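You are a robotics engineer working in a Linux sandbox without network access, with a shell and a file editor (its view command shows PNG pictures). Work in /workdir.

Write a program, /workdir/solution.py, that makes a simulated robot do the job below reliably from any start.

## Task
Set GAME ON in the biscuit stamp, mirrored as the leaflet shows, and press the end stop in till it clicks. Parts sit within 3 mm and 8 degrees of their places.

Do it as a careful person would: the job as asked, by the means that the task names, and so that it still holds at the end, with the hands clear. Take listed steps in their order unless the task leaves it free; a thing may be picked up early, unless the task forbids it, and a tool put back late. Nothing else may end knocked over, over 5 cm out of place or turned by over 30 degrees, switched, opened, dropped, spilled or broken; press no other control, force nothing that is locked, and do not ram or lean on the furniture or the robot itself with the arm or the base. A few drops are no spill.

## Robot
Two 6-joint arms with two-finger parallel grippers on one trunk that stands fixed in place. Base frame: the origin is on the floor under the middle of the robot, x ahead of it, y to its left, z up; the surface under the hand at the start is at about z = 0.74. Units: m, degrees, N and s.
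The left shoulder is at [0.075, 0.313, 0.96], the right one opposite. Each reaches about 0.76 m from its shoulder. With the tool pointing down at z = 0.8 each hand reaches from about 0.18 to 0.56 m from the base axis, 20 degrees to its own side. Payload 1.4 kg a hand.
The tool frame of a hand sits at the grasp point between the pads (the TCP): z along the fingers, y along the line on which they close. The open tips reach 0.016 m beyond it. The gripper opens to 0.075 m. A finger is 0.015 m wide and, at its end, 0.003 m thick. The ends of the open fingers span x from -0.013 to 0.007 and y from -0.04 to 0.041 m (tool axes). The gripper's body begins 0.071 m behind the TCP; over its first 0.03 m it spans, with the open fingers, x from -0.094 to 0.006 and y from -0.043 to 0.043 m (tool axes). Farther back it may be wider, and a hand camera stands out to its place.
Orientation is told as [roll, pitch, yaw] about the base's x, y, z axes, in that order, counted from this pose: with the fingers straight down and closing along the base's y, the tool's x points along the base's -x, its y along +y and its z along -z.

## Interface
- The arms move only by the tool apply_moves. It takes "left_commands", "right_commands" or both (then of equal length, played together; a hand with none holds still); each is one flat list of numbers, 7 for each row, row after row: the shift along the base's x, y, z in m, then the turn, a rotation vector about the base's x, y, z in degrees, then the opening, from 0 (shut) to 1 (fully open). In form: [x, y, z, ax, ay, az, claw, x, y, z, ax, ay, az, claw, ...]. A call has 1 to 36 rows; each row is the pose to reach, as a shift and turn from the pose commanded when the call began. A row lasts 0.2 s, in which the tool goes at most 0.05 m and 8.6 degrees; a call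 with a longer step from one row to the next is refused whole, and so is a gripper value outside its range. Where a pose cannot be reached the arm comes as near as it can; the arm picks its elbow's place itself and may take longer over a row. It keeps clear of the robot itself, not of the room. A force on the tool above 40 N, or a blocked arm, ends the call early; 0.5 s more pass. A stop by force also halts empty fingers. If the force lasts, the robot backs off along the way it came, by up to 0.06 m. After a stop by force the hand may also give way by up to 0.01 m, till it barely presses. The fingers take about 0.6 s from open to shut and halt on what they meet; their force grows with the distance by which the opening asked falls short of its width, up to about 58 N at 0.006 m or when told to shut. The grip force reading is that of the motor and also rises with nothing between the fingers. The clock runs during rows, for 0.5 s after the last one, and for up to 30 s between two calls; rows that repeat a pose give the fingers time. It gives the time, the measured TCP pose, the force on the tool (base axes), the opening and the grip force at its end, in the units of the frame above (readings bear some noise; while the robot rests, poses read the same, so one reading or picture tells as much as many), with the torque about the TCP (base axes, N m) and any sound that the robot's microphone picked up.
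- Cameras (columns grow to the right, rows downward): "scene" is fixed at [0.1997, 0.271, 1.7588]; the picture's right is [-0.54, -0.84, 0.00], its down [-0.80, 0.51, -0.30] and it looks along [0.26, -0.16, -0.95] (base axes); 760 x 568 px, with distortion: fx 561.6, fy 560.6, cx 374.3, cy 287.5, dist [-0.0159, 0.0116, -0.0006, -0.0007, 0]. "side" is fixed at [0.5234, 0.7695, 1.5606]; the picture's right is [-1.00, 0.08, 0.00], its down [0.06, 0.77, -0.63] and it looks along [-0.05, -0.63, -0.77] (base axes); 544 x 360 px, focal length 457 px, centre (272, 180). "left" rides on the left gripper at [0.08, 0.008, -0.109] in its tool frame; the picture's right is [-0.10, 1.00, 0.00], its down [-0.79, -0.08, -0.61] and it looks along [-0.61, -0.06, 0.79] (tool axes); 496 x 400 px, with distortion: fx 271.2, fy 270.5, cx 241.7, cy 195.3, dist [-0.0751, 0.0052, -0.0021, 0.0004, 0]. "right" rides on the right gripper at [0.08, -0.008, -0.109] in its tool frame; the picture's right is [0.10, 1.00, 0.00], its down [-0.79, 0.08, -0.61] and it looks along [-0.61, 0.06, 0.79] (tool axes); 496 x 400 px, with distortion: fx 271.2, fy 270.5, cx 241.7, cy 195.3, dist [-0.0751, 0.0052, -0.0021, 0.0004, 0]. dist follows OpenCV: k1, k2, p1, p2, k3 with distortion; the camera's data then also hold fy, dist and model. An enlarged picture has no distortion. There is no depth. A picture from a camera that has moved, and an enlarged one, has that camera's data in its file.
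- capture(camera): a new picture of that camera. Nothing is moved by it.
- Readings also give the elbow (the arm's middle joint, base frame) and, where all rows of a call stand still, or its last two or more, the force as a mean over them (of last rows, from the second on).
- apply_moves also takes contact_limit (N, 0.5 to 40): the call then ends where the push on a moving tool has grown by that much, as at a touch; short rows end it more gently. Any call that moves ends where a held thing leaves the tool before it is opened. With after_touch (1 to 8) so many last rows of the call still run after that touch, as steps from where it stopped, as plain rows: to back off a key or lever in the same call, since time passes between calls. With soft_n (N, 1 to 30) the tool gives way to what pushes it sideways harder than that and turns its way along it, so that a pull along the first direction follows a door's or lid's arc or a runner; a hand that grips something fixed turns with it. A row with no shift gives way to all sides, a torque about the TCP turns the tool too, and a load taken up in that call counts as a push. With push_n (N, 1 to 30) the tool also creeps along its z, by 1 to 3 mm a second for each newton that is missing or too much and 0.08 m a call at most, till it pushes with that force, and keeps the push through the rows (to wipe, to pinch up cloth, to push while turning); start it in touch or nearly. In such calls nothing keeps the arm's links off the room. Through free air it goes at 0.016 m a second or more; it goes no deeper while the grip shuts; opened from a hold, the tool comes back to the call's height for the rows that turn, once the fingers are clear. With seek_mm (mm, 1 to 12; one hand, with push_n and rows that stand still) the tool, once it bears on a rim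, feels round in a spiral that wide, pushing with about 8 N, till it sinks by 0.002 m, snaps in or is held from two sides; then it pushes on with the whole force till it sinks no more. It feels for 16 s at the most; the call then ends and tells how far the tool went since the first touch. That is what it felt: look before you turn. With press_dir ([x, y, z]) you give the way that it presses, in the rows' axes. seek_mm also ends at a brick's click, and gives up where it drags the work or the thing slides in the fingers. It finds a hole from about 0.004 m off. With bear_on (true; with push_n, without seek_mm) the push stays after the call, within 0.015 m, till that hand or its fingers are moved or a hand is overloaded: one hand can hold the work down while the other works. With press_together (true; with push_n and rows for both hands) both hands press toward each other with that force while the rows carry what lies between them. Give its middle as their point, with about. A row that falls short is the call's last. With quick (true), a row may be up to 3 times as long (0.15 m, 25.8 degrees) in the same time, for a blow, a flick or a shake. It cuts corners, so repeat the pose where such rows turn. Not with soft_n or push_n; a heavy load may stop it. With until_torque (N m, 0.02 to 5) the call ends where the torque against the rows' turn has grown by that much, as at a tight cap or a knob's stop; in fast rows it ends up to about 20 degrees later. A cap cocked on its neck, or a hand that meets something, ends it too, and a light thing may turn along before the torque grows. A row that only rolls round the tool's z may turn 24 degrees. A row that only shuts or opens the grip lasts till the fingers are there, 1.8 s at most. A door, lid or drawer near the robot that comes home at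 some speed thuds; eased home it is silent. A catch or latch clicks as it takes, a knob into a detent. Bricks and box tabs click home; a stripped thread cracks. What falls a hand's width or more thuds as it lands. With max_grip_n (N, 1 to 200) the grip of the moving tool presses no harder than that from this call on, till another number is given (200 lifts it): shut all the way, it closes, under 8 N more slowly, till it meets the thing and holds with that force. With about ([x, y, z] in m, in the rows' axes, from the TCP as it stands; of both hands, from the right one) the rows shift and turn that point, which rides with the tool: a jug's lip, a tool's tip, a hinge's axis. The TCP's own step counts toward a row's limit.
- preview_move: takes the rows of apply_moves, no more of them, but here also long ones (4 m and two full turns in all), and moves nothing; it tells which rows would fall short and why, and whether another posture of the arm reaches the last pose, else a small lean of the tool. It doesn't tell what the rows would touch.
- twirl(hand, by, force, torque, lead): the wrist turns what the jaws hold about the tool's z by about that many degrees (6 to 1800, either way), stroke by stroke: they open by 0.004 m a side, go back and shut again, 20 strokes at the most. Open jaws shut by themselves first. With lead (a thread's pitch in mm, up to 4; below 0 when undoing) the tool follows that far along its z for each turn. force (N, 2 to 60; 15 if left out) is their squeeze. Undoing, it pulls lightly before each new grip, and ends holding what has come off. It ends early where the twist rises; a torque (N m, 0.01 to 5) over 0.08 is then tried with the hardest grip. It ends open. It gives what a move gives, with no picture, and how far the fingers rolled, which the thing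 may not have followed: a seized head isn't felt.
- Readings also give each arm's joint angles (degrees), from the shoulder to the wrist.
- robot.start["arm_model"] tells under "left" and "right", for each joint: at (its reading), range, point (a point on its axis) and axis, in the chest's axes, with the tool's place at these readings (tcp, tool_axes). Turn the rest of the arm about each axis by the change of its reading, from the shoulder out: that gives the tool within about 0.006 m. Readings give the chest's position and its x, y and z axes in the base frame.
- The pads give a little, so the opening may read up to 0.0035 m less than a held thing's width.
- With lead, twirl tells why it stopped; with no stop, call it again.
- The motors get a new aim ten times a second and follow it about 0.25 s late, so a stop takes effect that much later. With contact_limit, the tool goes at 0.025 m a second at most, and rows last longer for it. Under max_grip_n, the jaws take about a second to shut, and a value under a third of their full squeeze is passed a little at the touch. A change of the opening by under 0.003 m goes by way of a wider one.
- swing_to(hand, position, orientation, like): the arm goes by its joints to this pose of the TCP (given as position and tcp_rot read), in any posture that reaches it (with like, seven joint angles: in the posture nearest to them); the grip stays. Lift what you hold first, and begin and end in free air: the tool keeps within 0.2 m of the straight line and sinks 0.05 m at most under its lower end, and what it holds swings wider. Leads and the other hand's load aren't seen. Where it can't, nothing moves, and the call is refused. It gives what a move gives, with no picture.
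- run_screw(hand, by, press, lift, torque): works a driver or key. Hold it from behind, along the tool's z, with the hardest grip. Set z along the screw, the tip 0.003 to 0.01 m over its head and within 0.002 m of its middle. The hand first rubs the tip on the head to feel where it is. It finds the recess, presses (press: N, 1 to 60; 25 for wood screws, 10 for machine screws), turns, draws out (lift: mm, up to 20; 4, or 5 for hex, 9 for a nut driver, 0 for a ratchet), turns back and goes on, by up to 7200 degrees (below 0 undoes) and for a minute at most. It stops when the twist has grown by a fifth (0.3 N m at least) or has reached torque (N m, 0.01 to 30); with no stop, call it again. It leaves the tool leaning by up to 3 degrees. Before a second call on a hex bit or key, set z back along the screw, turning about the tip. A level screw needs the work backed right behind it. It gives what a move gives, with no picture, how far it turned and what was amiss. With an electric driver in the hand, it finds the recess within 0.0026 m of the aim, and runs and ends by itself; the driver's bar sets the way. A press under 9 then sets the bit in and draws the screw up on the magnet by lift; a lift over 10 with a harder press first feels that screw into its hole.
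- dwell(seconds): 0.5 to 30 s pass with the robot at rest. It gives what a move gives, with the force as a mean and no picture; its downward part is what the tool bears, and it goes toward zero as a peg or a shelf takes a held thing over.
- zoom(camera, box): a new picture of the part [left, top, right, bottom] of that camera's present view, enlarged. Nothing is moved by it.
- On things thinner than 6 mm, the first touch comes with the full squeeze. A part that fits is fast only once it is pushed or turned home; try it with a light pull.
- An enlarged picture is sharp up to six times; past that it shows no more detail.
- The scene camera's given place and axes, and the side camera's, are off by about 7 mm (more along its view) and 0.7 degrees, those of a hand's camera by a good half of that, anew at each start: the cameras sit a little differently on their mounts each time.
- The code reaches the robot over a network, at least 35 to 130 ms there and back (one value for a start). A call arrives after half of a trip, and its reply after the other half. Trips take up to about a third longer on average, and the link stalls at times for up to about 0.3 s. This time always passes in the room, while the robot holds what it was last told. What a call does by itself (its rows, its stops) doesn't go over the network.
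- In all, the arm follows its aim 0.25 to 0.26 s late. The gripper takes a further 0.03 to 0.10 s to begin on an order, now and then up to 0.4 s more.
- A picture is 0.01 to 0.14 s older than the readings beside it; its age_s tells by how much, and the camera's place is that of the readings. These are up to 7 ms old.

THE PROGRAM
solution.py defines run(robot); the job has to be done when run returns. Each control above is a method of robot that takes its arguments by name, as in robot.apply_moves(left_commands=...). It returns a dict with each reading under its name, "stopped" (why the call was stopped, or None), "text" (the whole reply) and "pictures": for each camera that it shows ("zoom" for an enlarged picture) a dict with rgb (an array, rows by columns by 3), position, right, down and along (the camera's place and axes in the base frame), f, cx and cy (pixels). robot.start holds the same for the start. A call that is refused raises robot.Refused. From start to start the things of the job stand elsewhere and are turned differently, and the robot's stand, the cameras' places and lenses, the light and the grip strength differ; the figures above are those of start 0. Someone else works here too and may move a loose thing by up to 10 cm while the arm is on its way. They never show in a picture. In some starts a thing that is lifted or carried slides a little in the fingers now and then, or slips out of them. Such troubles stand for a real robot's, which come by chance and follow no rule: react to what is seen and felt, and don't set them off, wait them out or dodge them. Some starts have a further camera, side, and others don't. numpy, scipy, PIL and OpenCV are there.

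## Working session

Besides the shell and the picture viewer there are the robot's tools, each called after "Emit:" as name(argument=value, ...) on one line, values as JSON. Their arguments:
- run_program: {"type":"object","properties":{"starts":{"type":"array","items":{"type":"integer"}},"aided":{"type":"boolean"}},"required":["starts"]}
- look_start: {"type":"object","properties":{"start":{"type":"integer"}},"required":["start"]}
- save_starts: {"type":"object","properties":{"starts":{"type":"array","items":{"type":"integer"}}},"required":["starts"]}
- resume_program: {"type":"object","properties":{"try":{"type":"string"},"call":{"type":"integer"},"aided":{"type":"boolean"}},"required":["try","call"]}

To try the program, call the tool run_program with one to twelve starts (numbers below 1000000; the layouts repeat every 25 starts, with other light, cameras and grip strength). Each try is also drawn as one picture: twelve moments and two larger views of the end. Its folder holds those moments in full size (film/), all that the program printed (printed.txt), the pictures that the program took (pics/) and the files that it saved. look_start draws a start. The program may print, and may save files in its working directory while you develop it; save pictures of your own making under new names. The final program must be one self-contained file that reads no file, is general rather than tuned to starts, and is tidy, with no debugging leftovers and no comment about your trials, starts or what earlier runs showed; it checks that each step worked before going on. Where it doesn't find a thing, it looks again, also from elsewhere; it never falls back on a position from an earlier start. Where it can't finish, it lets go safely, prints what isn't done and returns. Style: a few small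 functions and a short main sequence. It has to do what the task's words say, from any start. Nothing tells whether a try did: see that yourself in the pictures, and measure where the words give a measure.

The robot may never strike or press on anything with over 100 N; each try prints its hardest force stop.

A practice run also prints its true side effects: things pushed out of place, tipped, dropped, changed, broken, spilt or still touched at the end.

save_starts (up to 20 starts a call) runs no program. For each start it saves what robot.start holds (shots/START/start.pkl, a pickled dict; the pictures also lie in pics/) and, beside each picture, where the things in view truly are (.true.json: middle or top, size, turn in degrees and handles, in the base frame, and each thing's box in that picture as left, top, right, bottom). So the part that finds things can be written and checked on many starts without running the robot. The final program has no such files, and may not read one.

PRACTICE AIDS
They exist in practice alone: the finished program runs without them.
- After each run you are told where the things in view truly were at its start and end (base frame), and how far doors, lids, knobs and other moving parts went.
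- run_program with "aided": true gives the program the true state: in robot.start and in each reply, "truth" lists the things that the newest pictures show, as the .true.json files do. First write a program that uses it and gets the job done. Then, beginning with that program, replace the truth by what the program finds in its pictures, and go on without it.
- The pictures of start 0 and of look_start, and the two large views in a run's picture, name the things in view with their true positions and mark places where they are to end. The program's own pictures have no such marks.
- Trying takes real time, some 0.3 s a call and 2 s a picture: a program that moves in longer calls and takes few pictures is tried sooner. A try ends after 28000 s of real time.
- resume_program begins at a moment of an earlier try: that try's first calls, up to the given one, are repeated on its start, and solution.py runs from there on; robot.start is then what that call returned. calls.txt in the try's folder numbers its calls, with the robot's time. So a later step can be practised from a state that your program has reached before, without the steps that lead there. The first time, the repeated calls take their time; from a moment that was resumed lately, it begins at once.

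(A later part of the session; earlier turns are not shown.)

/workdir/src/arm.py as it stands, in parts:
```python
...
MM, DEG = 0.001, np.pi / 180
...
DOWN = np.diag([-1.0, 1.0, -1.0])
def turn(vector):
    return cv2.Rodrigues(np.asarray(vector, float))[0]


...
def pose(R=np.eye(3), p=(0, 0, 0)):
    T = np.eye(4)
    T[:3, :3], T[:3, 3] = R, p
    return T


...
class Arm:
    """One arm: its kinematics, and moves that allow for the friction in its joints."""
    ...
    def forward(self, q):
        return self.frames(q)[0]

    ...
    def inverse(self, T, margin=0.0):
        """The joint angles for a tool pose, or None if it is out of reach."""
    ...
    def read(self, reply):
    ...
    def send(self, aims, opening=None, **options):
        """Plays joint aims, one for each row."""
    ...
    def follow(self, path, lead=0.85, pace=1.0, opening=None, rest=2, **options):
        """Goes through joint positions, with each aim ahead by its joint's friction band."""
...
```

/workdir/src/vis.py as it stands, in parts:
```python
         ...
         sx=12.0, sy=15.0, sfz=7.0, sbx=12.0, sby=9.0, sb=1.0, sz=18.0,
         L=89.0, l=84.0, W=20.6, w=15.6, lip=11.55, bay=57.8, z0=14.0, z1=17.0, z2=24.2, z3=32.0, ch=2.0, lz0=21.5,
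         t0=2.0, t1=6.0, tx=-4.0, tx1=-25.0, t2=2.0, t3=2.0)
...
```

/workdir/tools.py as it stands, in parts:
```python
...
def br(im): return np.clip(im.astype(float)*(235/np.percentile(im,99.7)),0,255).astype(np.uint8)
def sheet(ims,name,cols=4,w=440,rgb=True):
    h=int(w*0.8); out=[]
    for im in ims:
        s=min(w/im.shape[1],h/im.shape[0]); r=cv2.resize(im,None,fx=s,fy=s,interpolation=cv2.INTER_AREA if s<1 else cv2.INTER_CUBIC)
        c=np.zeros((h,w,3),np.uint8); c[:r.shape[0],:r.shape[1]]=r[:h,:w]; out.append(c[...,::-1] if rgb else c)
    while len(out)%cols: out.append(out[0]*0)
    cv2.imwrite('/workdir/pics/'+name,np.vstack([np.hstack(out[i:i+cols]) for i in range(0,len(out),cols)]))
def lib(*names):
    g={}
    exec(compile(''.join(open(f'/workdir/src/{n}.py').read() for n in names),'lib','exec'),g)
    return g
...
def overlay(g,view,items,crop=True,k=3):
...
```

View /workdir/pics/a.png

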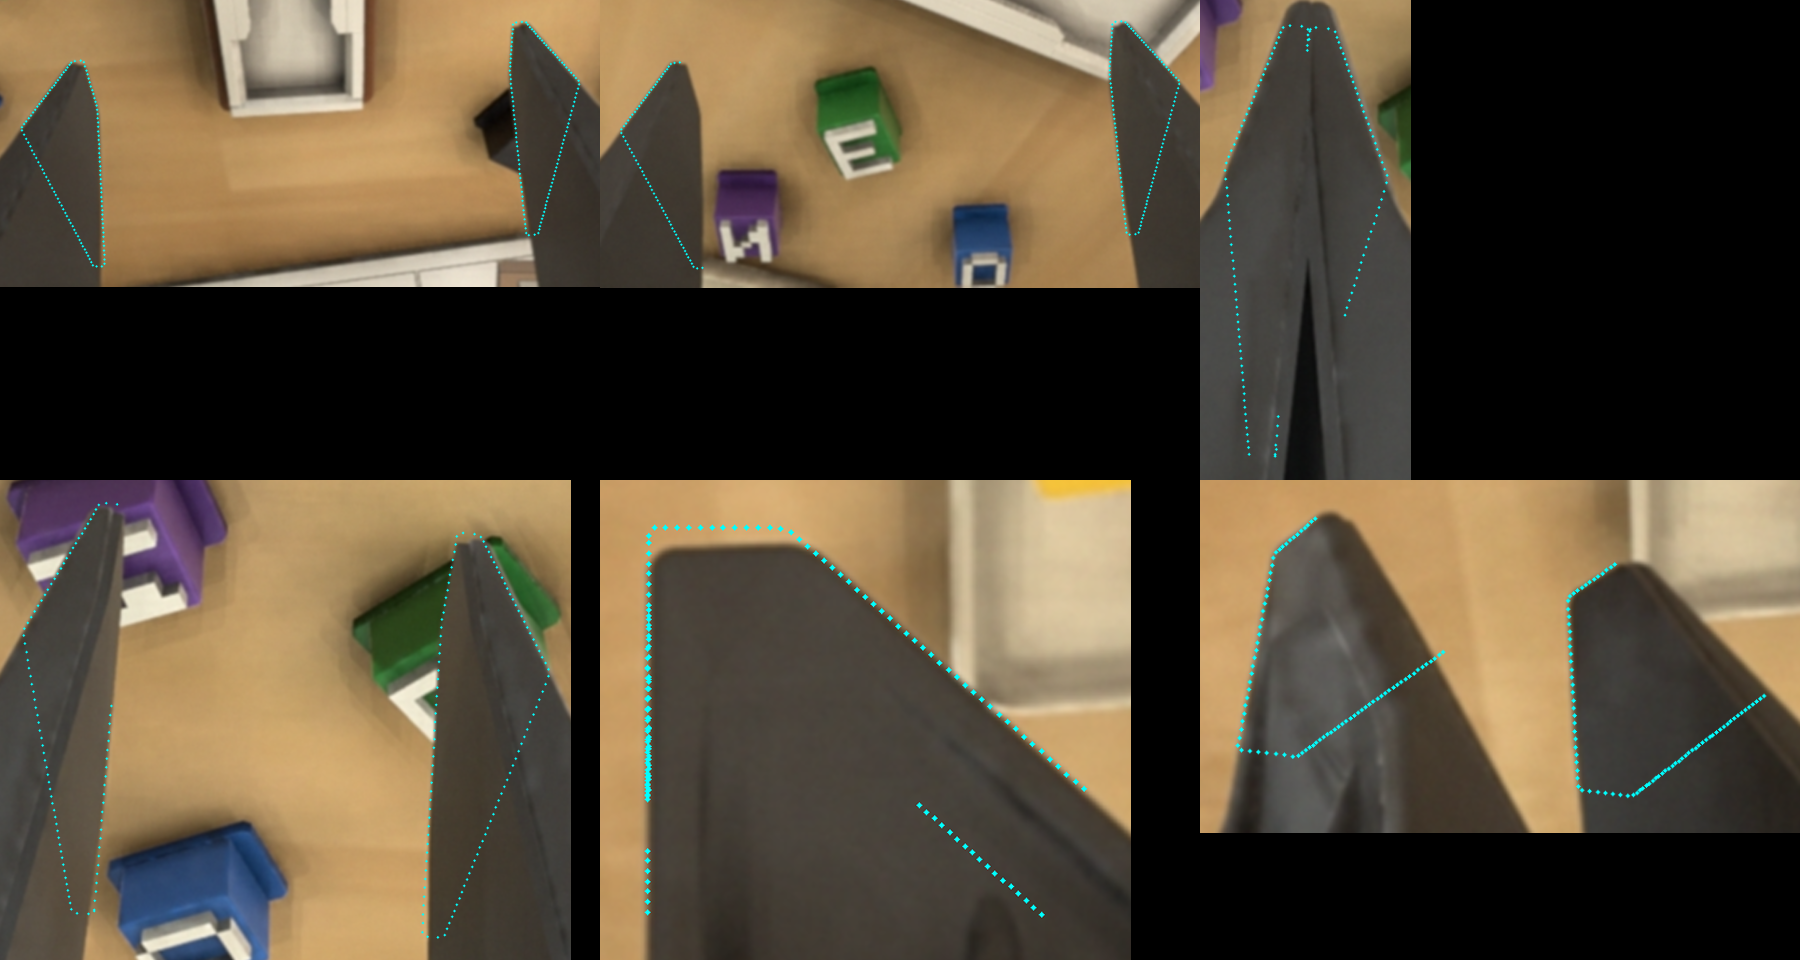

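```bash
cd /workdir
python3 - <<'EOF'
s=open('/workdir/src/vis.py').read()
s=s.replace("W=20.6, w=15.6, lip=11.55, bay=57.8, z0=14.0, z1=17.0, z2=24.2, z3=32.0, ch=2.0","W=20.65, w=15.7, lip=11.55, bay=57.8, z0=14.0, z1=17.0, z2=24.4, z3=32.0, ch=1.8").replace("sby=9.0","sby=8.9")
open('/workdir/src/vis.py','w').write(s)
EOF
cat src/arm.py src/vis.py > solution.py; cat >> solution.py <<'EOF'

import pickle
def tool(p,yaw,tilt): return pose(turn(yaw*DEG*Z)@turn(-tilt*DEG*Y)@DOWN,p)
def run(robot):
    log=[]
    for h in ('left','right'):
        a=Arm(robot,h); p=[0.32,0.2*a.side,0.87]
        a.read(robot.swing_to(hand=a.hand,position=p,orientation=[0,0,0])); a.aim=a.inverse(tool(p,0,0)); a.send([a.aim]*2)
        for o,b in ((1,[140,125,360,302]),(0.35,[185,125,305,222]),(0,[195,130,295,211])):
            a.send([a.aim]*4,o)
            log.append(dict(hand=h,T=a.T.copy(),gap=a.gap,pic=robot.zoom(camera=h,box=b)['pictures']['zoom']))
        q=np.array([25*a.side,-28,48,-20,0,0])*DEG; q[5]=90*DEG*a.side
        print(a.forward(q)[:3,3]); a.follow([q],opening=1); print(a.T[:3,3],a.reply['stopped'])
    log.append(robot.capture(camera='scene')['pictures']['scene'])
    pickle.dump(log,open('log.pkl','wb'))
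EOF
```

```text
(no output)
```

Emit:
run_program(starts=[1,4,7,9,10,11], aided=true)

```text
start 1: the program ran to its end; ended at 26 s after 19 calls; force stops 0; side effects: none; picture: runs/007_start1/film.png
truly, at the start (base frame, m): biscuit stamp middle [0.408, 0.091, 0.756], turned -180.0 degrees; purple letter tile middle [0.547, -0.309, 0.75], turned 43.0 degrees; blue letter tile middle [0.451, 0.232, 0.75], turned 162.0 degrees; blank tile middle [0.617, 0.29, 0.753], turned 133.0 degrees; green letter tile middle [0.544, -0.056, 0.75], turned -107.0 degrees; pink letter tile middle [0.352, 0.157, 0.75], turned 152.0 degrees; orange letter tile middle [0.415, -0.18, 0.75], turned -68.0 degrees; red letter tile middle [0.528, 0.226, 0.754], turned 156.0 degrees; end stop middle [0.672, -0.304, 0.749], turned -84.0 degrees; teal letter tile middle [0.555, 0.3, 0.754], turned -90.0 degrees; grey tile tray middle [0.555, 0.3, 0.745], turned -90.0 degrees; brown letter tile middle [0.519, -0.22, 0.754], turned -98.0 degrees; cream tile tray middle [0.555, -0.17, 0.745], turned -90.0 degrees
truly, at the end (base frame, m): biscuit stamp middle [0.408, 0.091, 0.756], turned -180.0 degrees; purple letter tile middle [0.547, -0.309, 0.75], turned 43.0 degrees; blue letter tile middle [0.451, 0.232, 0.75], turned 162.0 degrees; blank tile middle [0.617, 0.29, 0.753], turned 133.0 degrees; green letter tile middle [0.544, -0.056, 0.75], turned -107.0 degrees; pink letter tile middle [0.352, 0.157, 0.75], turned 152.0 degrees; orange letter tile middle [0.415, -0.18, 0.75], turned -68.0 degrees; red letter tile middle [0.528, 0.226, 0.754], turned 156.0 degrees; end stop middle [0.672, -0.304, 0.749], turned -84.0 degrees; brown letter tile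 middle [0.519, -0.22, 0.754], turned -98.0 degrees; teal letter tile middle [0.555, 0.3, 0.754], turned -90.0 degrees; grey tile tray middle [0.555, 0.3, 0.745], turned -90.0 degrees; cream tile tray middle [0.555, -0.17, 0.745], turned -90.0 degrees
[0.21160383 0.32225573 0.92538479]
[0.2107 0.3235 0.9272] None
[ 0.21160383 -0.32225573  0.92538479]
[ 0.2107 -0.3242  0.9269] None

start 4: the program ran to its end; ended at 26 s after 19 calls; force stops 0; side effects: none; picture: runs/007_start4/film.png
truly, at the start (base frame, m): biscuit stamp middle [0.46, -0.051, 0.756], turned -93.0 degrees; purple letter tile middle [0.543, -0.128, 0.75], turned -87.0 degrees; blue letter tile middle [0.377, -0.109, 0.75], turned 97.0 degrees; blank tile middle [0.456, 0.24, 0.753], turned -30.0 degrees; green letter tile middle [0.593, -0.107, 0.75], turned -106.0 degrees; pink letter tile middle [0.45, 0.084, 0.75], turned 173.0 degrees; orange letter tile middle [0.369, 0.005, 0.75], turned 9.0 degrees; red letter tile middle [0.371, 0.196, 0.75], turned 52.0 degrees; end stop middle [0.463, -0.248, 0.753], turned -64.0 degrees; brown letter tile middle [0.469, -0.32, 0.754], turned -98.0 degrees; cream tile tray middle [0.505, -0.27, 0.745], turned -90.0 degrees; teal letter tile middle [0.511, 0.212, 0.754], turned -91.0 degrees; grey tile tray middle [0.511, 0.212, 0.745], turned -91.0 degrees
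truly, at the end (base frame, m): biscuit stamp middle [0.46, -0.051, 0.756], turned -93.0 degrees; purple letter tile middle [0.543, -0.128, 0.75], turned -87.0 degrees; blue letter tile middle [0.377, -0.109, 0.75], turned 97.0 degrees; blank tile middle [0.456, 0.24, 0.753], turned -30.0 degrees; green letter tile middle [0.593, -0.107, 0.75], turned -106.0 degrees; pink letter tile middle [0.45, 0.084, 0.75], turned 173.0 degrees; orange letter tile middle [0.369, 0.005, 0.75], turned 9.0 degrees; red letter tile middle [0.371, 0.196, 0.75], turned 52.0 degrees; end stop middle [0.463, -0.248, 0.753], turned -64.0 degrees; brown letter tile middle [0.469, -0.32, 0.754], turned -98.0 degrees; cream tile tray middle [0.505, -0.27, 0.745], turned -90.0 degrees; teal letter tile middle [0.511, 0.212, 0.754], turned -91.0 degrees; grey tile tray middle [0.511, 0.212, 0.745], turned -91.0 degrees
[0.21160383 0.32225573 0.92538479]
[0.2116 0.3245 0.9271] None
[ 0.21160383 -0.32225573  0.92538479]
[ 0.2123 -0.322   0.9271] None

start 7: the program ran to its end; ended at 26 s after 19 calls; force stops 0; side effects: none; picture: runs/007_start7/film.png
truly, at the start (base frame, m): biscuit stamp middle [0.556, -0.006, 0.756], turned -172.0 degrees; purple letter tile middle [0.525, 0.178, 0.75], turned -22.0 degrees; blue letter tile middle [0.393, 0.246, 0.75], turned -158.0 degrees; blank tile middle [0.623, 0.152, 0.749], turned -114.0 degrees; green letter tile middle [0.564, -0.299, 0.75], turned -3.0 degrees; pink letter tile middle [0.416, 0.363, 0.75], turned 149.0 degrees; orange letter tile middle [0.422, -0.082, 0.75], turned -1.0 degrees; red letter tile middle [0.438, 0.287, 0.75], turned 169.0 degrees; end stop middle [0.564, -0.105, 0.753], turned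 -133.0 degrees; brown letter tile middle [0.519, -0.22, 0.754], turned -98.0 degrees; cream tile tray middle [0.555, -0.17, 0.745], turned -90.0 degrees; teal letter tile middle [0.557, 0.31, 0.754], turned -90.0 degrees; grey tile tray middle [0.557, 0.31, 0.745], turned -90.0 degrees
truly, at the end (base frame, m): biscuit stamp middle [0.556, -0.006, 0.756], turned -172.0 degrees; purple letter tile middle [0.525, 0.178, 0.75], turned -22.0 degrees; blue letter tile middle [0.393, 0.246, 0.75], turned -158.0 degrees; blank tile middle [0.623, 0.152, 0.749], turned -114.0 degrees; green letter tile middle [0.564, -0.299, 0.75], turned -3.0 degrees; pink letter tile middle [0.416, 0.363, 0.75], turned 149.0 degrees; orange letter tile middle [0.422, -0.082, 0.75], turned -1.0 degrees; red letter tile middle [0.438, 0.287, 0.75], turned 169.0 degrees; end stop middle [0.564, -0.105, 0.753], turned -133.0 degrees; brown letter tile middle [0.519, -0.22, 0.754], turned -98.0 degrees; teal letter tile middle [0.557, 0.31, 0.754], turned -90.0 degrees; grey tile tray middle [0.557, 0.31, 0.745], turned -90.0 degrees; cream tile tray middle [0.555, -0.17, 0.745], turned -90.0 degrees
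[0.21160383 0.32225573 0.92538479]
[0.2109 0.3233 0.9261] None
[ 0.21160383 -0.32225573  0.92538479]
[ 0.2121 -0.3212  0.9275] None

start 9: the program ran to its end; ended at 25 s after 19 calls; force stops 0; side effects: none; picture: runs/007_start9/film.png
truly, at the start (base frame, m): biscuit stamp middle [0.493, 0.106, 0.756], turned -88.0 degrees; purple letter tile middle [0.59, -0.244, 0.75], turned 133.0 degrees; blue letter tile middle [0.359, 0.411, 0.75], turned 156.0 degrees; blank tile middle [0.614, 0.142, 0.749], turned 0.0 degrees; green letter tile middle [0.494, -0.053, 0.754], turned -170.0 degrees; pink letter tile middle [0.601, 0.084, 0.75], turned -99.0 degrees; orange letter tile middle [0.606, -0.106, 0.75], turned -172.0 degrees; red letter tile middle [0.339, 0.223, 0.75], turned -137.0 degrees; end stop middle [0.413, 0.015, 0.749], turned -75.0 degrees; teal letter tile middle [0.503, 0.367, 0.754], turned -86.0 degrees; grey tile tray middle [0.503, 0.367, 0.745], turned -86.0 degrees; brown letter tile middle [0.469, -0.17, 0.754], turned -98.0 degrees; cream tile tray middle [0.505, -0.12, 0.745], turned -90.0 degrees
truly, at the end (base frame, m): biscuit stamp middle [0.493, 0.106, 0.756], turned -88.0 degrees; purple letter tile middle [0.59, -0.244, 0.75], turned 133.0 degrees; blue letter tile middle [0.359, 0.411, 0.75], turned 156.0 degrees; blank tile middle [0.614, 0.142, 0.749], turned 0.0 degrees; green letter tile middle [0.494, -0.053, 0.754], turned -170.0 degrees; pink letter tile middle [0.601, 0.084, 0.75], turned -99.0 degrees; orange letter tile middle [0.606, -0.106, 0.75], turned -172.0 degrees; red letter tile middle [0.339, 0.223, 0.75], turned -137.0 degrees; end stop middle [0.413, 0.015, 0.749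], turned -75.0 degrees; brown letter tile middle [0.469, -0.17, 0.754], turned -98.0 degrees; teal letter tile middle [0.503, 0.367, 0.754], turned -86.0 degrees; grey tile tray middle [0.503, 0.367, 0.745], turned -86.0 degrees; cream tile tray middle [0.505, -0.12, 0.745], turned -90.0 degrees
[0.21160383 0.32225573 0.92538479]
[0.2108 0.3226 0.9265] None
[ 0.21160383 -0.32225573  0.92538479]
[ 0.2115 -0.3232  0.9268] None

start 10: the program ran to its end; ended at 25 s after 19 calls; force stops 0; side effects: none; picture: runs/007_start10/film.png
truly, at the start (base frame, m): biscuit stamp middle [0.374, 0.003, 0.756], turned 161.0 degrees; purple letter tile middle [0.453, -0.218, 0.754], turned 98.0 degrees; blue letter tile middle [0.584, 0.063, 0.75], turned 139.0 degrees; blank tile middle [0.421, 0.384, 0.749], turned -155.0 degrees; green letter tile middle [0.517, -0.342, 0.75], turned 167.0 degrees; pink letter tile middle [0.53, 0.046, 0.75], turned 90.0 degrees; orange letter tile middle [0.511, -0.18, 0.754], turned 167.0 degrees; red letter tile middle [0.372, 0.282, 0.75], turned -45.0 degrees; end stop middle [0.381, -0.109, 0.749], turned -88.0 degrees; teal letter tile middle [0.506, 0.241, 0.754], turned -88.0 degrees; grey tile tray middle [0.506, 0.241, 0.745], turned -88.0 degrees; brown letter tile middle [0.475, -0.265, 0.754], turned -98.0 degrees; cream tile tray middle [0.511, -0.215, 0.745], turned -90.0 degrees
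truly, at the end (base frame, m): biscuit stamp middle [0.374, 0.003, 0.756], turned 161.0 degrees; purple letter tile middle [0.453, -0.218, 0.754], turned 98.0 degrees; blue letter tile middle [0.584, 0.063, 0.75], turned 139.0 degrees; blank tile middle [0.421, 0.384, 0.749], turned -155.0 degrees; green letter tile middle [0.517, -0.342, 0.75], turned 167.0 degrees; pink letter tile middle [0.53, 0.046, 0.75], turned 90.0 degrees; orange letter tile middle [0.511, -0.18, 0.754], turned 167.0 degrees; red letter tile middle [0.372, 0.282, 0.75], turned -45.0 degrees; end stop middle [0.381, -0.109, 0.749], turned -88.0 degrees; brown letter tile middle [0.475, -0.265, 0.754], turned -98.0 degrees; teal letter tile middle [0.506, 0.241, 0.754], turned -88.0 degrees; grey tile tray middle [0.506, 0.241, 0.745], turned -88.0 degrees; cream tile tray middle [0.511, -0.215, 0.745], turned -90.0 degrees
[0.21160383 0.32225573 0.92538479]
[0.2121 0.3218 0.927 ] None
[ 0.21160383 -0.32225573  0.92538479]
[ 0.2099 -0.3228  0.9266] None

start 11: the program ran to its end; ended at 26 s after 19 calls; force stops 0; side effects: none; picture: runs/007_start11/film.png
truly, at the start (base frame, m): biscuit stamp middle [0.436, -0.046, 0.756], turned -177.0 degrees; purple letter tile middle [0.495, -0.411, 0.75], turned -12.0 degrees; blue letter tile middle [0.494, 0.079, 0.75], turned -110.0 degrees; blank tile middle [0.312, 0.137, 0.749], turned -87.0 degrees; green letter tile middle [0.356, -0.213, 0.75], turned 175.0 degrees; pink letter tile middle [0.315, 0.023, 0.75], turned -94.0 degrees; orange letter tile middle [0.579, -0.017, 0.75], turned -42.0 degrees; red letter tile middle [0.493, 0.275, 0.754], turned 66.0 degrees; end stop middle [0.552, -0.283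, 0.753], turned 119.0 degrees; brown letter tile middle [0.469, -0.32, 0.754], turned -98.0 degrees; cream tile tray middle [0.505, -0.27, 0.745], turned -90.0 degrees; teal letter tile middle [0.509, 0.208, 0.754], turned -87.0 degrees; grey tile tray middle [0.509, 0.208, 0.745], turned -87.0 degrees; stamp leaflet middle [0.739, -0.122, 0.873], turned -93.0 degrees
truly, at the end (base frame, m): biscuit stamp middle [0.436, -0.046, 0.756], turned -177.0 degrees; purple letter tile middle [0.495, -0.411, 0.75], turned -12.0 degrees; blue letter tile middle [0.494, 0.079, 0.75], turned -110.0 degrees; blank tile middle [0.312, 0.137, 0.749], turned -87.0 degrees; green letter tile middle [0.356, -0.213, 0.75], turned 175.0 degrees; pink letter tile middle [0.315, 0.023, 0.75], turned -94.0 degrees; orange letter tile middle [0.579, -0.017, 0.75], turned -42.0 degrees; red letter tile middle [0.493, 0.275, 0.754], turned 66.0 degrees; end stop middle [0.552, -0.283, 0.753], turned 119.0 degrees; brown letter tile middle [0.469, -0.32, 0.754], turned -98.0 degrees; cream tile tray middle [0.505, -0.27, 0.745], turned -90.0 degrees; teal letter tile middle [0.509, 0.208, 0.754], turned -87.0 degrees; grey tile tray middle [0.509, 0.208, 0.745], turned -87.0 degrees
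[0.21160383 0.32225573 0.92538479]
[0.2115 0.3237 0.9264] None
[ 0.21160383 -0.32225573  0.92538479]
[ 0.2111 -0.3231  0.9265] None
```

```bash
cd /workdir; ls -la --time-style=full-iso runs/007_*/printed.txt; cat runs/007_start1/printed.txt; python3 -c "
from tools import *
L=[pickle.load(open(f'runs/007_start{s}/log.pkl','rb')) for s in (1,4,7,9,10,11)]
sheet([l[-1]['rgb'] for l in L]+[br(x['pic']['rgb']) for x in L[0][:6]],'a.png',3,520)
"
```

```text
-rw-r--r-- 1 agent agent 132 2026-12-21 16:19:07.282175843 +0000 runs/007_start1/printed.txt
-rw-r--r-- 1 agent agent 132 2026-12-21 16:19:07.206175843 +0000 runs/007_start10/printed.txt
-rw-r--r-- 1 agent agent 132 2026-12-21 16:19:22.562175843 +0000 runs/007_start11/printed.txt
-rw-r--r-- 1 agent agent 132 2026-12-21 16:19:22.938175843 +0000 runs/007_start4/printed.txt
-rw-r--r-- 1 agent agent 132 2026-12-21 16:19:06.634175843 +0000 runs/007_start7/printed.txt
-rw-r--r-- 1 agent agent 132 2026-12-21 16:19:06.522175843 +0000 runs/007_start9/printed.txt
[0.21160383 0.32225573 0.92538479]
[0.2107 0.3235 0.9272] None
[ 0.21160383 -0.32225573  0.92538479]
[ 0.2107 -0.3242  0.9269] None
```

View /workdir/pics/a.png

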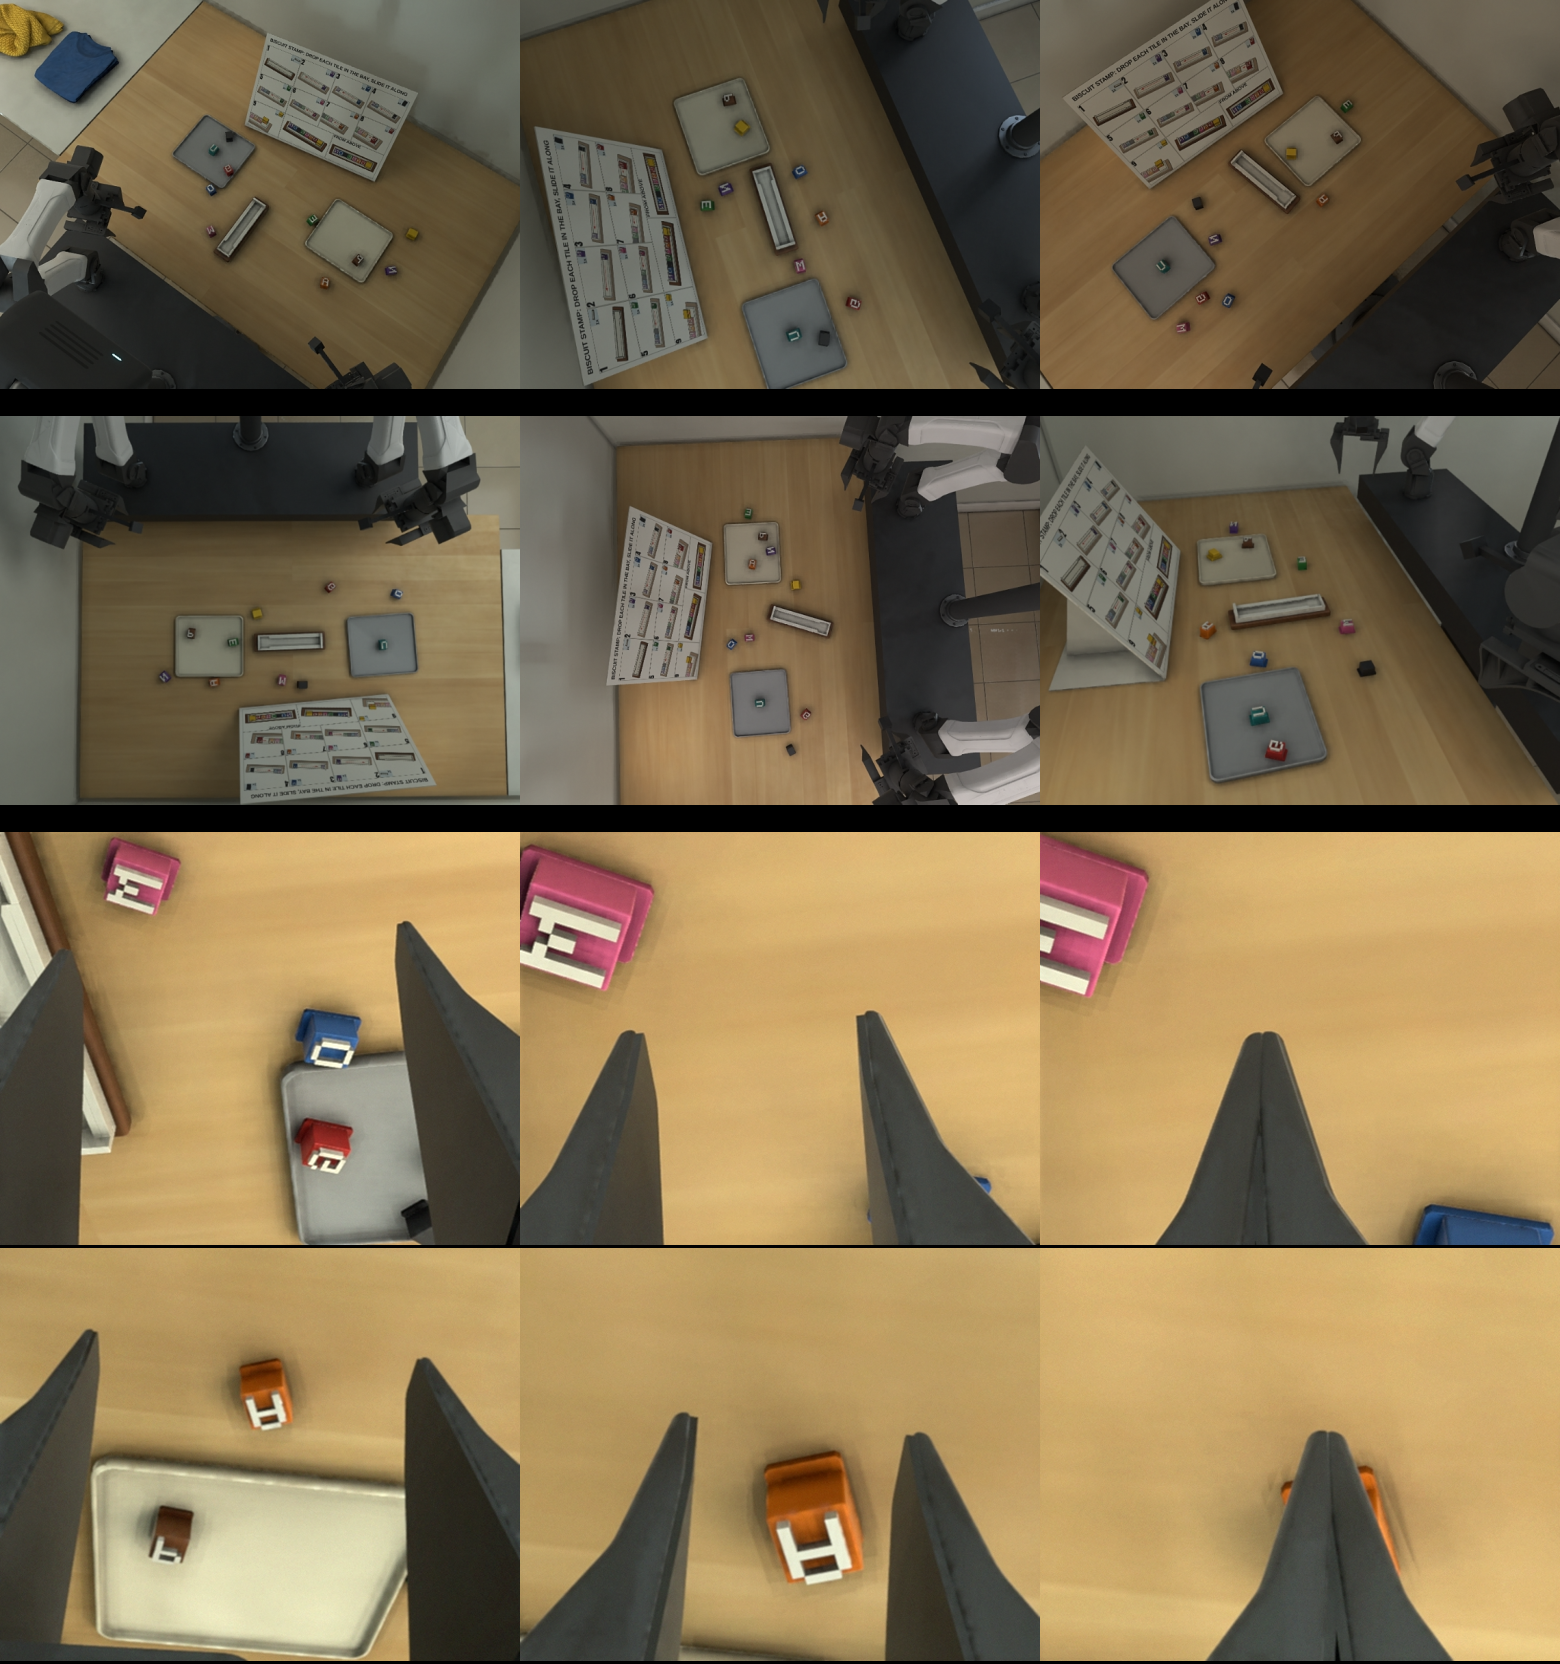

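```bash
cd /workdir && ls && cat tools.py && cat src/arm.py
```

```text
m1.py
m2.py
m3.py
m4.py
m5.py
m6.py
m7.py
obs1.pkl
pics
runs
shots
solution.py
src
start0
t1.py
t2.py
tools.py
import cv2, numpy as np, pickle
def br(im): return np.clip(im.astype(float)*(235/np.percentile(im,99.7)),0,255).astype(np.uint8)
def sheet(ims,name,cols=4,w=440,rgb=True):
    h=int(w*0.8); out=[]
    for im in ims:
        s=min(w/im.shape[1],h/im.shape[0]); r=cv2.resize(im,None,fx=s,fy=s,interpolation=cv2.INTER_AREA if s<1 else cv2.INTER_CUBIC)
        c=np.zeros((h,w,3),np.uint8); c[:r.shape[0],:r.shape[1]]=r[:h,:w]; out.append(c[...,::-1] if rgb else c)
    while len(out)%cols: out.append(out[0]*0)
    cv2.imwrite('/workdir/pics/'+name,np.vstack([np.hstack(out[i:i+cols]) for i in range(0,len(out),cols)]))
def lib(*names):
    g={}
    exec(compile(''.join(open(f'/workdir/src/{n}.py').read() for n in names),'lib','exec'),g)
    return g
NAMES={'purple letter tile':'N','blue letter tile':'O','blank tile':'blank','green letter tile':'E','pink letter tile':'M','orange letter tile':'A','red letter tile':'G','end stop':'stop','biscuit stamp':'stamp'}
def overlay(g,view,items,crop=True,k=3):
    im=cv2.resize(br(view.rgb),None,fx=k,fy=k,interpolation=cv2.INTER_CUBIC); allp=[]
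    for parts,T,others in items:
        P,ac,inner,_=g['visible_edges'](view,parts,T,others)
        if not len(P): continue
        uv=(view.project(g['apply'](T,P))+.5)*k-.5; allp.append(uv)
        for (u,v),i in zip(uv,inner): cv2.circle(im,(int(round(u)),int(round(v))),2,(255,0,0) if i else (0,255,255),-1)
    if crop and allp:
        a=np.vstack(allp); lo=np.maximum(a.min(0)-40,0).astype(int); hi=(a.max(0)+40).astype(int); im=im[lo[1]:hi[1],lo[0]:hi[0]]
    return im
np.set_printoptions(precision=2,suppress=True,linewidth=220)
import itertools
import re

import cv2
import numpy as np
from scipy.spatial import ConvexHull

MM, DEG = 0.001, np.pi / 180
X, Y, Z = np.eye(3)
DOWN = np.diag([-1.0, 1.0, -1.0])


def turn(vector):
    return cv2.Rodrigues(np.asarray(vector, float))[0]


def turn_vector(R):
    return cv2.Rodrigues(np.ascontiguousarray(R))[0].ravel()


def pose(R=np.eye(3), p=(0, 0, 0)):
    T = np.eye(4)
    T[:3, :3], T[:3, 3] = R, p
    return T


def inv(T):
    return pose(T[:3, :3].T, -T[:3, :3].T @ T[:3, 3])


def apply(T, points):
    return np.asarray(points) @ T[:3, :3].T + T[:3, 3]


def moved(T, step):
    """T shifted by step[:3] and turned about its own origin by step[3:], in base axes."""
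    return pose(turn(step[3:]) @ T[:3, :3], T[:3, 3] + step[:3])


def raised(T, height):
    return pose(T[:3, :3], T[:3, 3] + height * Z)


def difference(goal, T):
    return np.r_[goal[:3, 3] - T[:3, 3], turn_vector(goal[:3, :3] @ T[:3, :3].T)]


def norm(v):
    return float(np.linalg.norm(v))


class Arm:
    """One arm: its kinematics, and moves that allow for the friction in its joints."""
    SHOULDER, UPPER, FORE = np.array([0.02, 0, 0.96]), np.array([0, 0, 0.264]), np.array([0.245, 0, 0.06])
    WRIST, TOOL = np.array([0, 0, -0.074]), np.array([-0.0439, 0, -0.1663])
    LOW = np.array([-100, -60, -52, -172, -80, -112]) * DEG
    HIGH = np.array([100, 112, 80, -6, 80, 112]) * DEG

    def __init__(self, robot, hand):
        self.robot, self.hand = robot, hand
        self.side = 1 if hand == "left" else -1
        self.base = np.array([0.06, 0.3 * self.side, 0])
        self.band = np.array([[0.42, 1.3, 0.85, 0.7, 0.6, 0.62]] * 2) * DEG
        self.opening = 1.0
        self.read(robot.start)
        self.aim = self.q.copy()
        self.way = np.zeros(6)

    def frames(self, q):
        R, p, axes, points = np.eye(3), self.base, [], []
        links = (self.SHOULDER, self.UPPER, self.FORE, self.WRIST, 0 * Z, self.TOOL)
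        for angle, axis, link in zip(q, (Z, Y, Y, Y, X, Z), links):
            axes.append(R @ axis)
            points.append(p)
            R = R @ turn(axis * angle)
            p = p + R @ link
        return pose(R @ DOWN, p), np.array(axes), np.array(points)

    def forward(self, q):
        return self.frames(q)[0]

    def jacobian(self, q):
        T, axes, points = self.frames(q)
        return np.vstack([np.cross(axes, T[:3, 3] - points).T, axes.T])

    def inverse(self, T, margin=0.0):
        """The joint angles for a tool pose, or None if it is out of reach."""
        R = T[:3, :3] @ DOWN
        wrist = T[:3, 3] - R @ self.TOOL - self.base
        heading = np.arctan2(wrist[1], wrist[0])
        back = turn(-heading * Z)
        R = back @ R
        pitch = np.arctan2(R[0, 2], R[2, 2])
        reach = back @ wrist - turn(pitch * Y) @ self.WRIST - self.SHOULDER
        a, b, c = norm(self.UPPER), norm(self.FORE), norm(reach)
        if not abs(a - b) < c < a + b:
            return None
        bend = np.arccos((c * c - a * a - b * b) / (2 * a * b))
        shoulder = np.arctan2(reach[0], reach[2]) - np.arctan2(b * np.sin(bend), a + b * np.cos(bend))
        elbow = bend - np.arctan2(self.FORE[0], self.FORE[2])
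        q = np.array([heading, shoulder, elbow, pitch - shoulder - elbow,
                      -np.arcsin(np.clip(R[1, 2], -1, 1)), np.arctan2(R[1, 0], R[1, 1])])
        return q if np.all(q > self.LOW + margin) and np.all(q < self.HIGH - margin) else None

    def read(self, reply):
        get = lambda name: reply[f"{self.hand}_{name}"]
        roll, pitch, yaw = np.array(get("tcp_rot")) * DEG
        self.T = pose(turn(yaw * Z) @ turn(pitch * Y) @ turn(roll * X) @ DOWN, get("position"))
        q = (np.delete(get("joint angles"), 2) - [0, 0, 90, 90, 90, 0]) * DEG
        self.q = q * [-self.side, 1, 1, 1, self.side, self.side]
        self.T = pose(self.forward(self.q)[:3, :3], self.T[:3, 3])
        self.gap, self.force = get("finger_gap"), np.array(get("contact_force"))
        self.reply = reply

    def send(self, aims, opening=None, **options):
        """Plays joint aims, one for each row."""
        self.opening = self.opening if opening is None else opening
        for first in range(0, len(aims), 36):
            begin, part = self.forward(self.aim), aims[first:first + 36]
            steps = [difference(self.forward(q), begin) for q in part]
            rows = [float(v) for s in steps for v in (*s[:3], *s[3:] / DEG, self.opening)]
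            self.read(self.robot.apply_moves(**{f"{self.hand}_commands": rows}, **options))
            self.aim = part[-1].copy()
            if self.reply["stopped"]:
                self.aim = self.q.copy()
                return False
        return True

    def follow(self, path, lead=0.85, pace=1.0, opening=None, rest=2, **options):
        """Goes through joint positions, with each aim ahead by its joint's friction band."""
        start, at, aim, aims = self.q.copy(), self.q, self.aim, []
        slack, way = self.aim - self.q, self.way.copy()
        for q in path:
            going = np.abs(q - at) > 0.02 * DEG
            sign = np.sign(q - at)
            band = np.where(sign > 0, self.band[0], self.band[1]) * lead
            onward = (sign == way) & (slack * sign > 0.5 * band) & (slack * sign < 2 * band)
            slack = np.where(going & ~onward, sign * band, slack)
            way = np.where(going, sign, way)
            step = difference(self.forward(q + slack), self.forward(aim))
            count = int(max(norm(step[:3]) / 0.035, np.abs(q + slack - aim).sum() / (9 * DEG),
                            norm(step[3:]) / (7 * DEG)) / pace) + 1
            aims += list(np.linspace(aim, q + slack, count + 1)[1:])
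            at, aim = q, q + slack
        done = self.send(aims + [aim] * rest, opening, **options)
        self.way = way
        return done

    def learn(self, before):
        travel, slack = self.q - before, self.aim - self.q
        for j in np.flatnonzero((np.abs(travel) > 0.25 * DEG) & (np.sign(travel) == self.way)):
            band = self.band[0 if travel[j] > 0 else 1]
            band[j] += 0.35 * np.clip(slack[j] * self.way[j] - band[j], -0.5 * DEG, 0.5 * DEG)

    def correction(self, goal, weights):
        """The joint step that best removes the error, leaving joints at rest where that is surer."""
        J, error = self.jacobian(self.q) * weights[:, None], difference(goal, self.T) * weights
        best = (error @ error, np.zeros(6))
        for chosen in itertools.product((False, True), repeat=6):
            chosen, step = np.array(chosen), np.zeros(6)
            if chosen.any():
                step[chosen] = np.linalg.lstsq(J[:, chosen], error, rcond=None)[0]
                scatter = np.where(np.sign(step) == self.way, 0.08, 0.16) * DEG * chosen
                cost = norm(error - J @ step) ** 2 + np.sum((J * scatter) ** 2)
                best = min(best, (cost, step), key=lambda pair: pair[0])
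        return best[1]

    def settle(self, goal, across=0.7 * MM, height=1.0 * MM, angle=0.8 * DEG, tries=8):
        weights = 1 / np.array([across, across, height, angle, angle, angle])
        for attempt in range(tries + 1):
            error = difference(goal, self.T) * weights
            if max(norm(error[:2]), abs(error[2]), norm(error[3:])) < 1:
                return True
            before, step = self.q.copy(), self.correction(goal, weights)
            if attempt == tries or not step.any():
                return False
            self.follow([self.q + step], rest=1)
            self.learn(before)

    def line(self, goal, pace=1.0, **options):
        step = difference(goal, self.T)
        count = int(max(norm(step[:3]) / (0.02 * pace), norm(step[3:]) / (6 * DEG))) + 1
        path = [self.inverse(moved(self.T, step * (i + 1) / count), -4 * DEG) for i in range(count)]
        before = self.q.copy()
        done = self.follow([q for q in path if q is not None], **options)
        self.learn(before)
        return done
```

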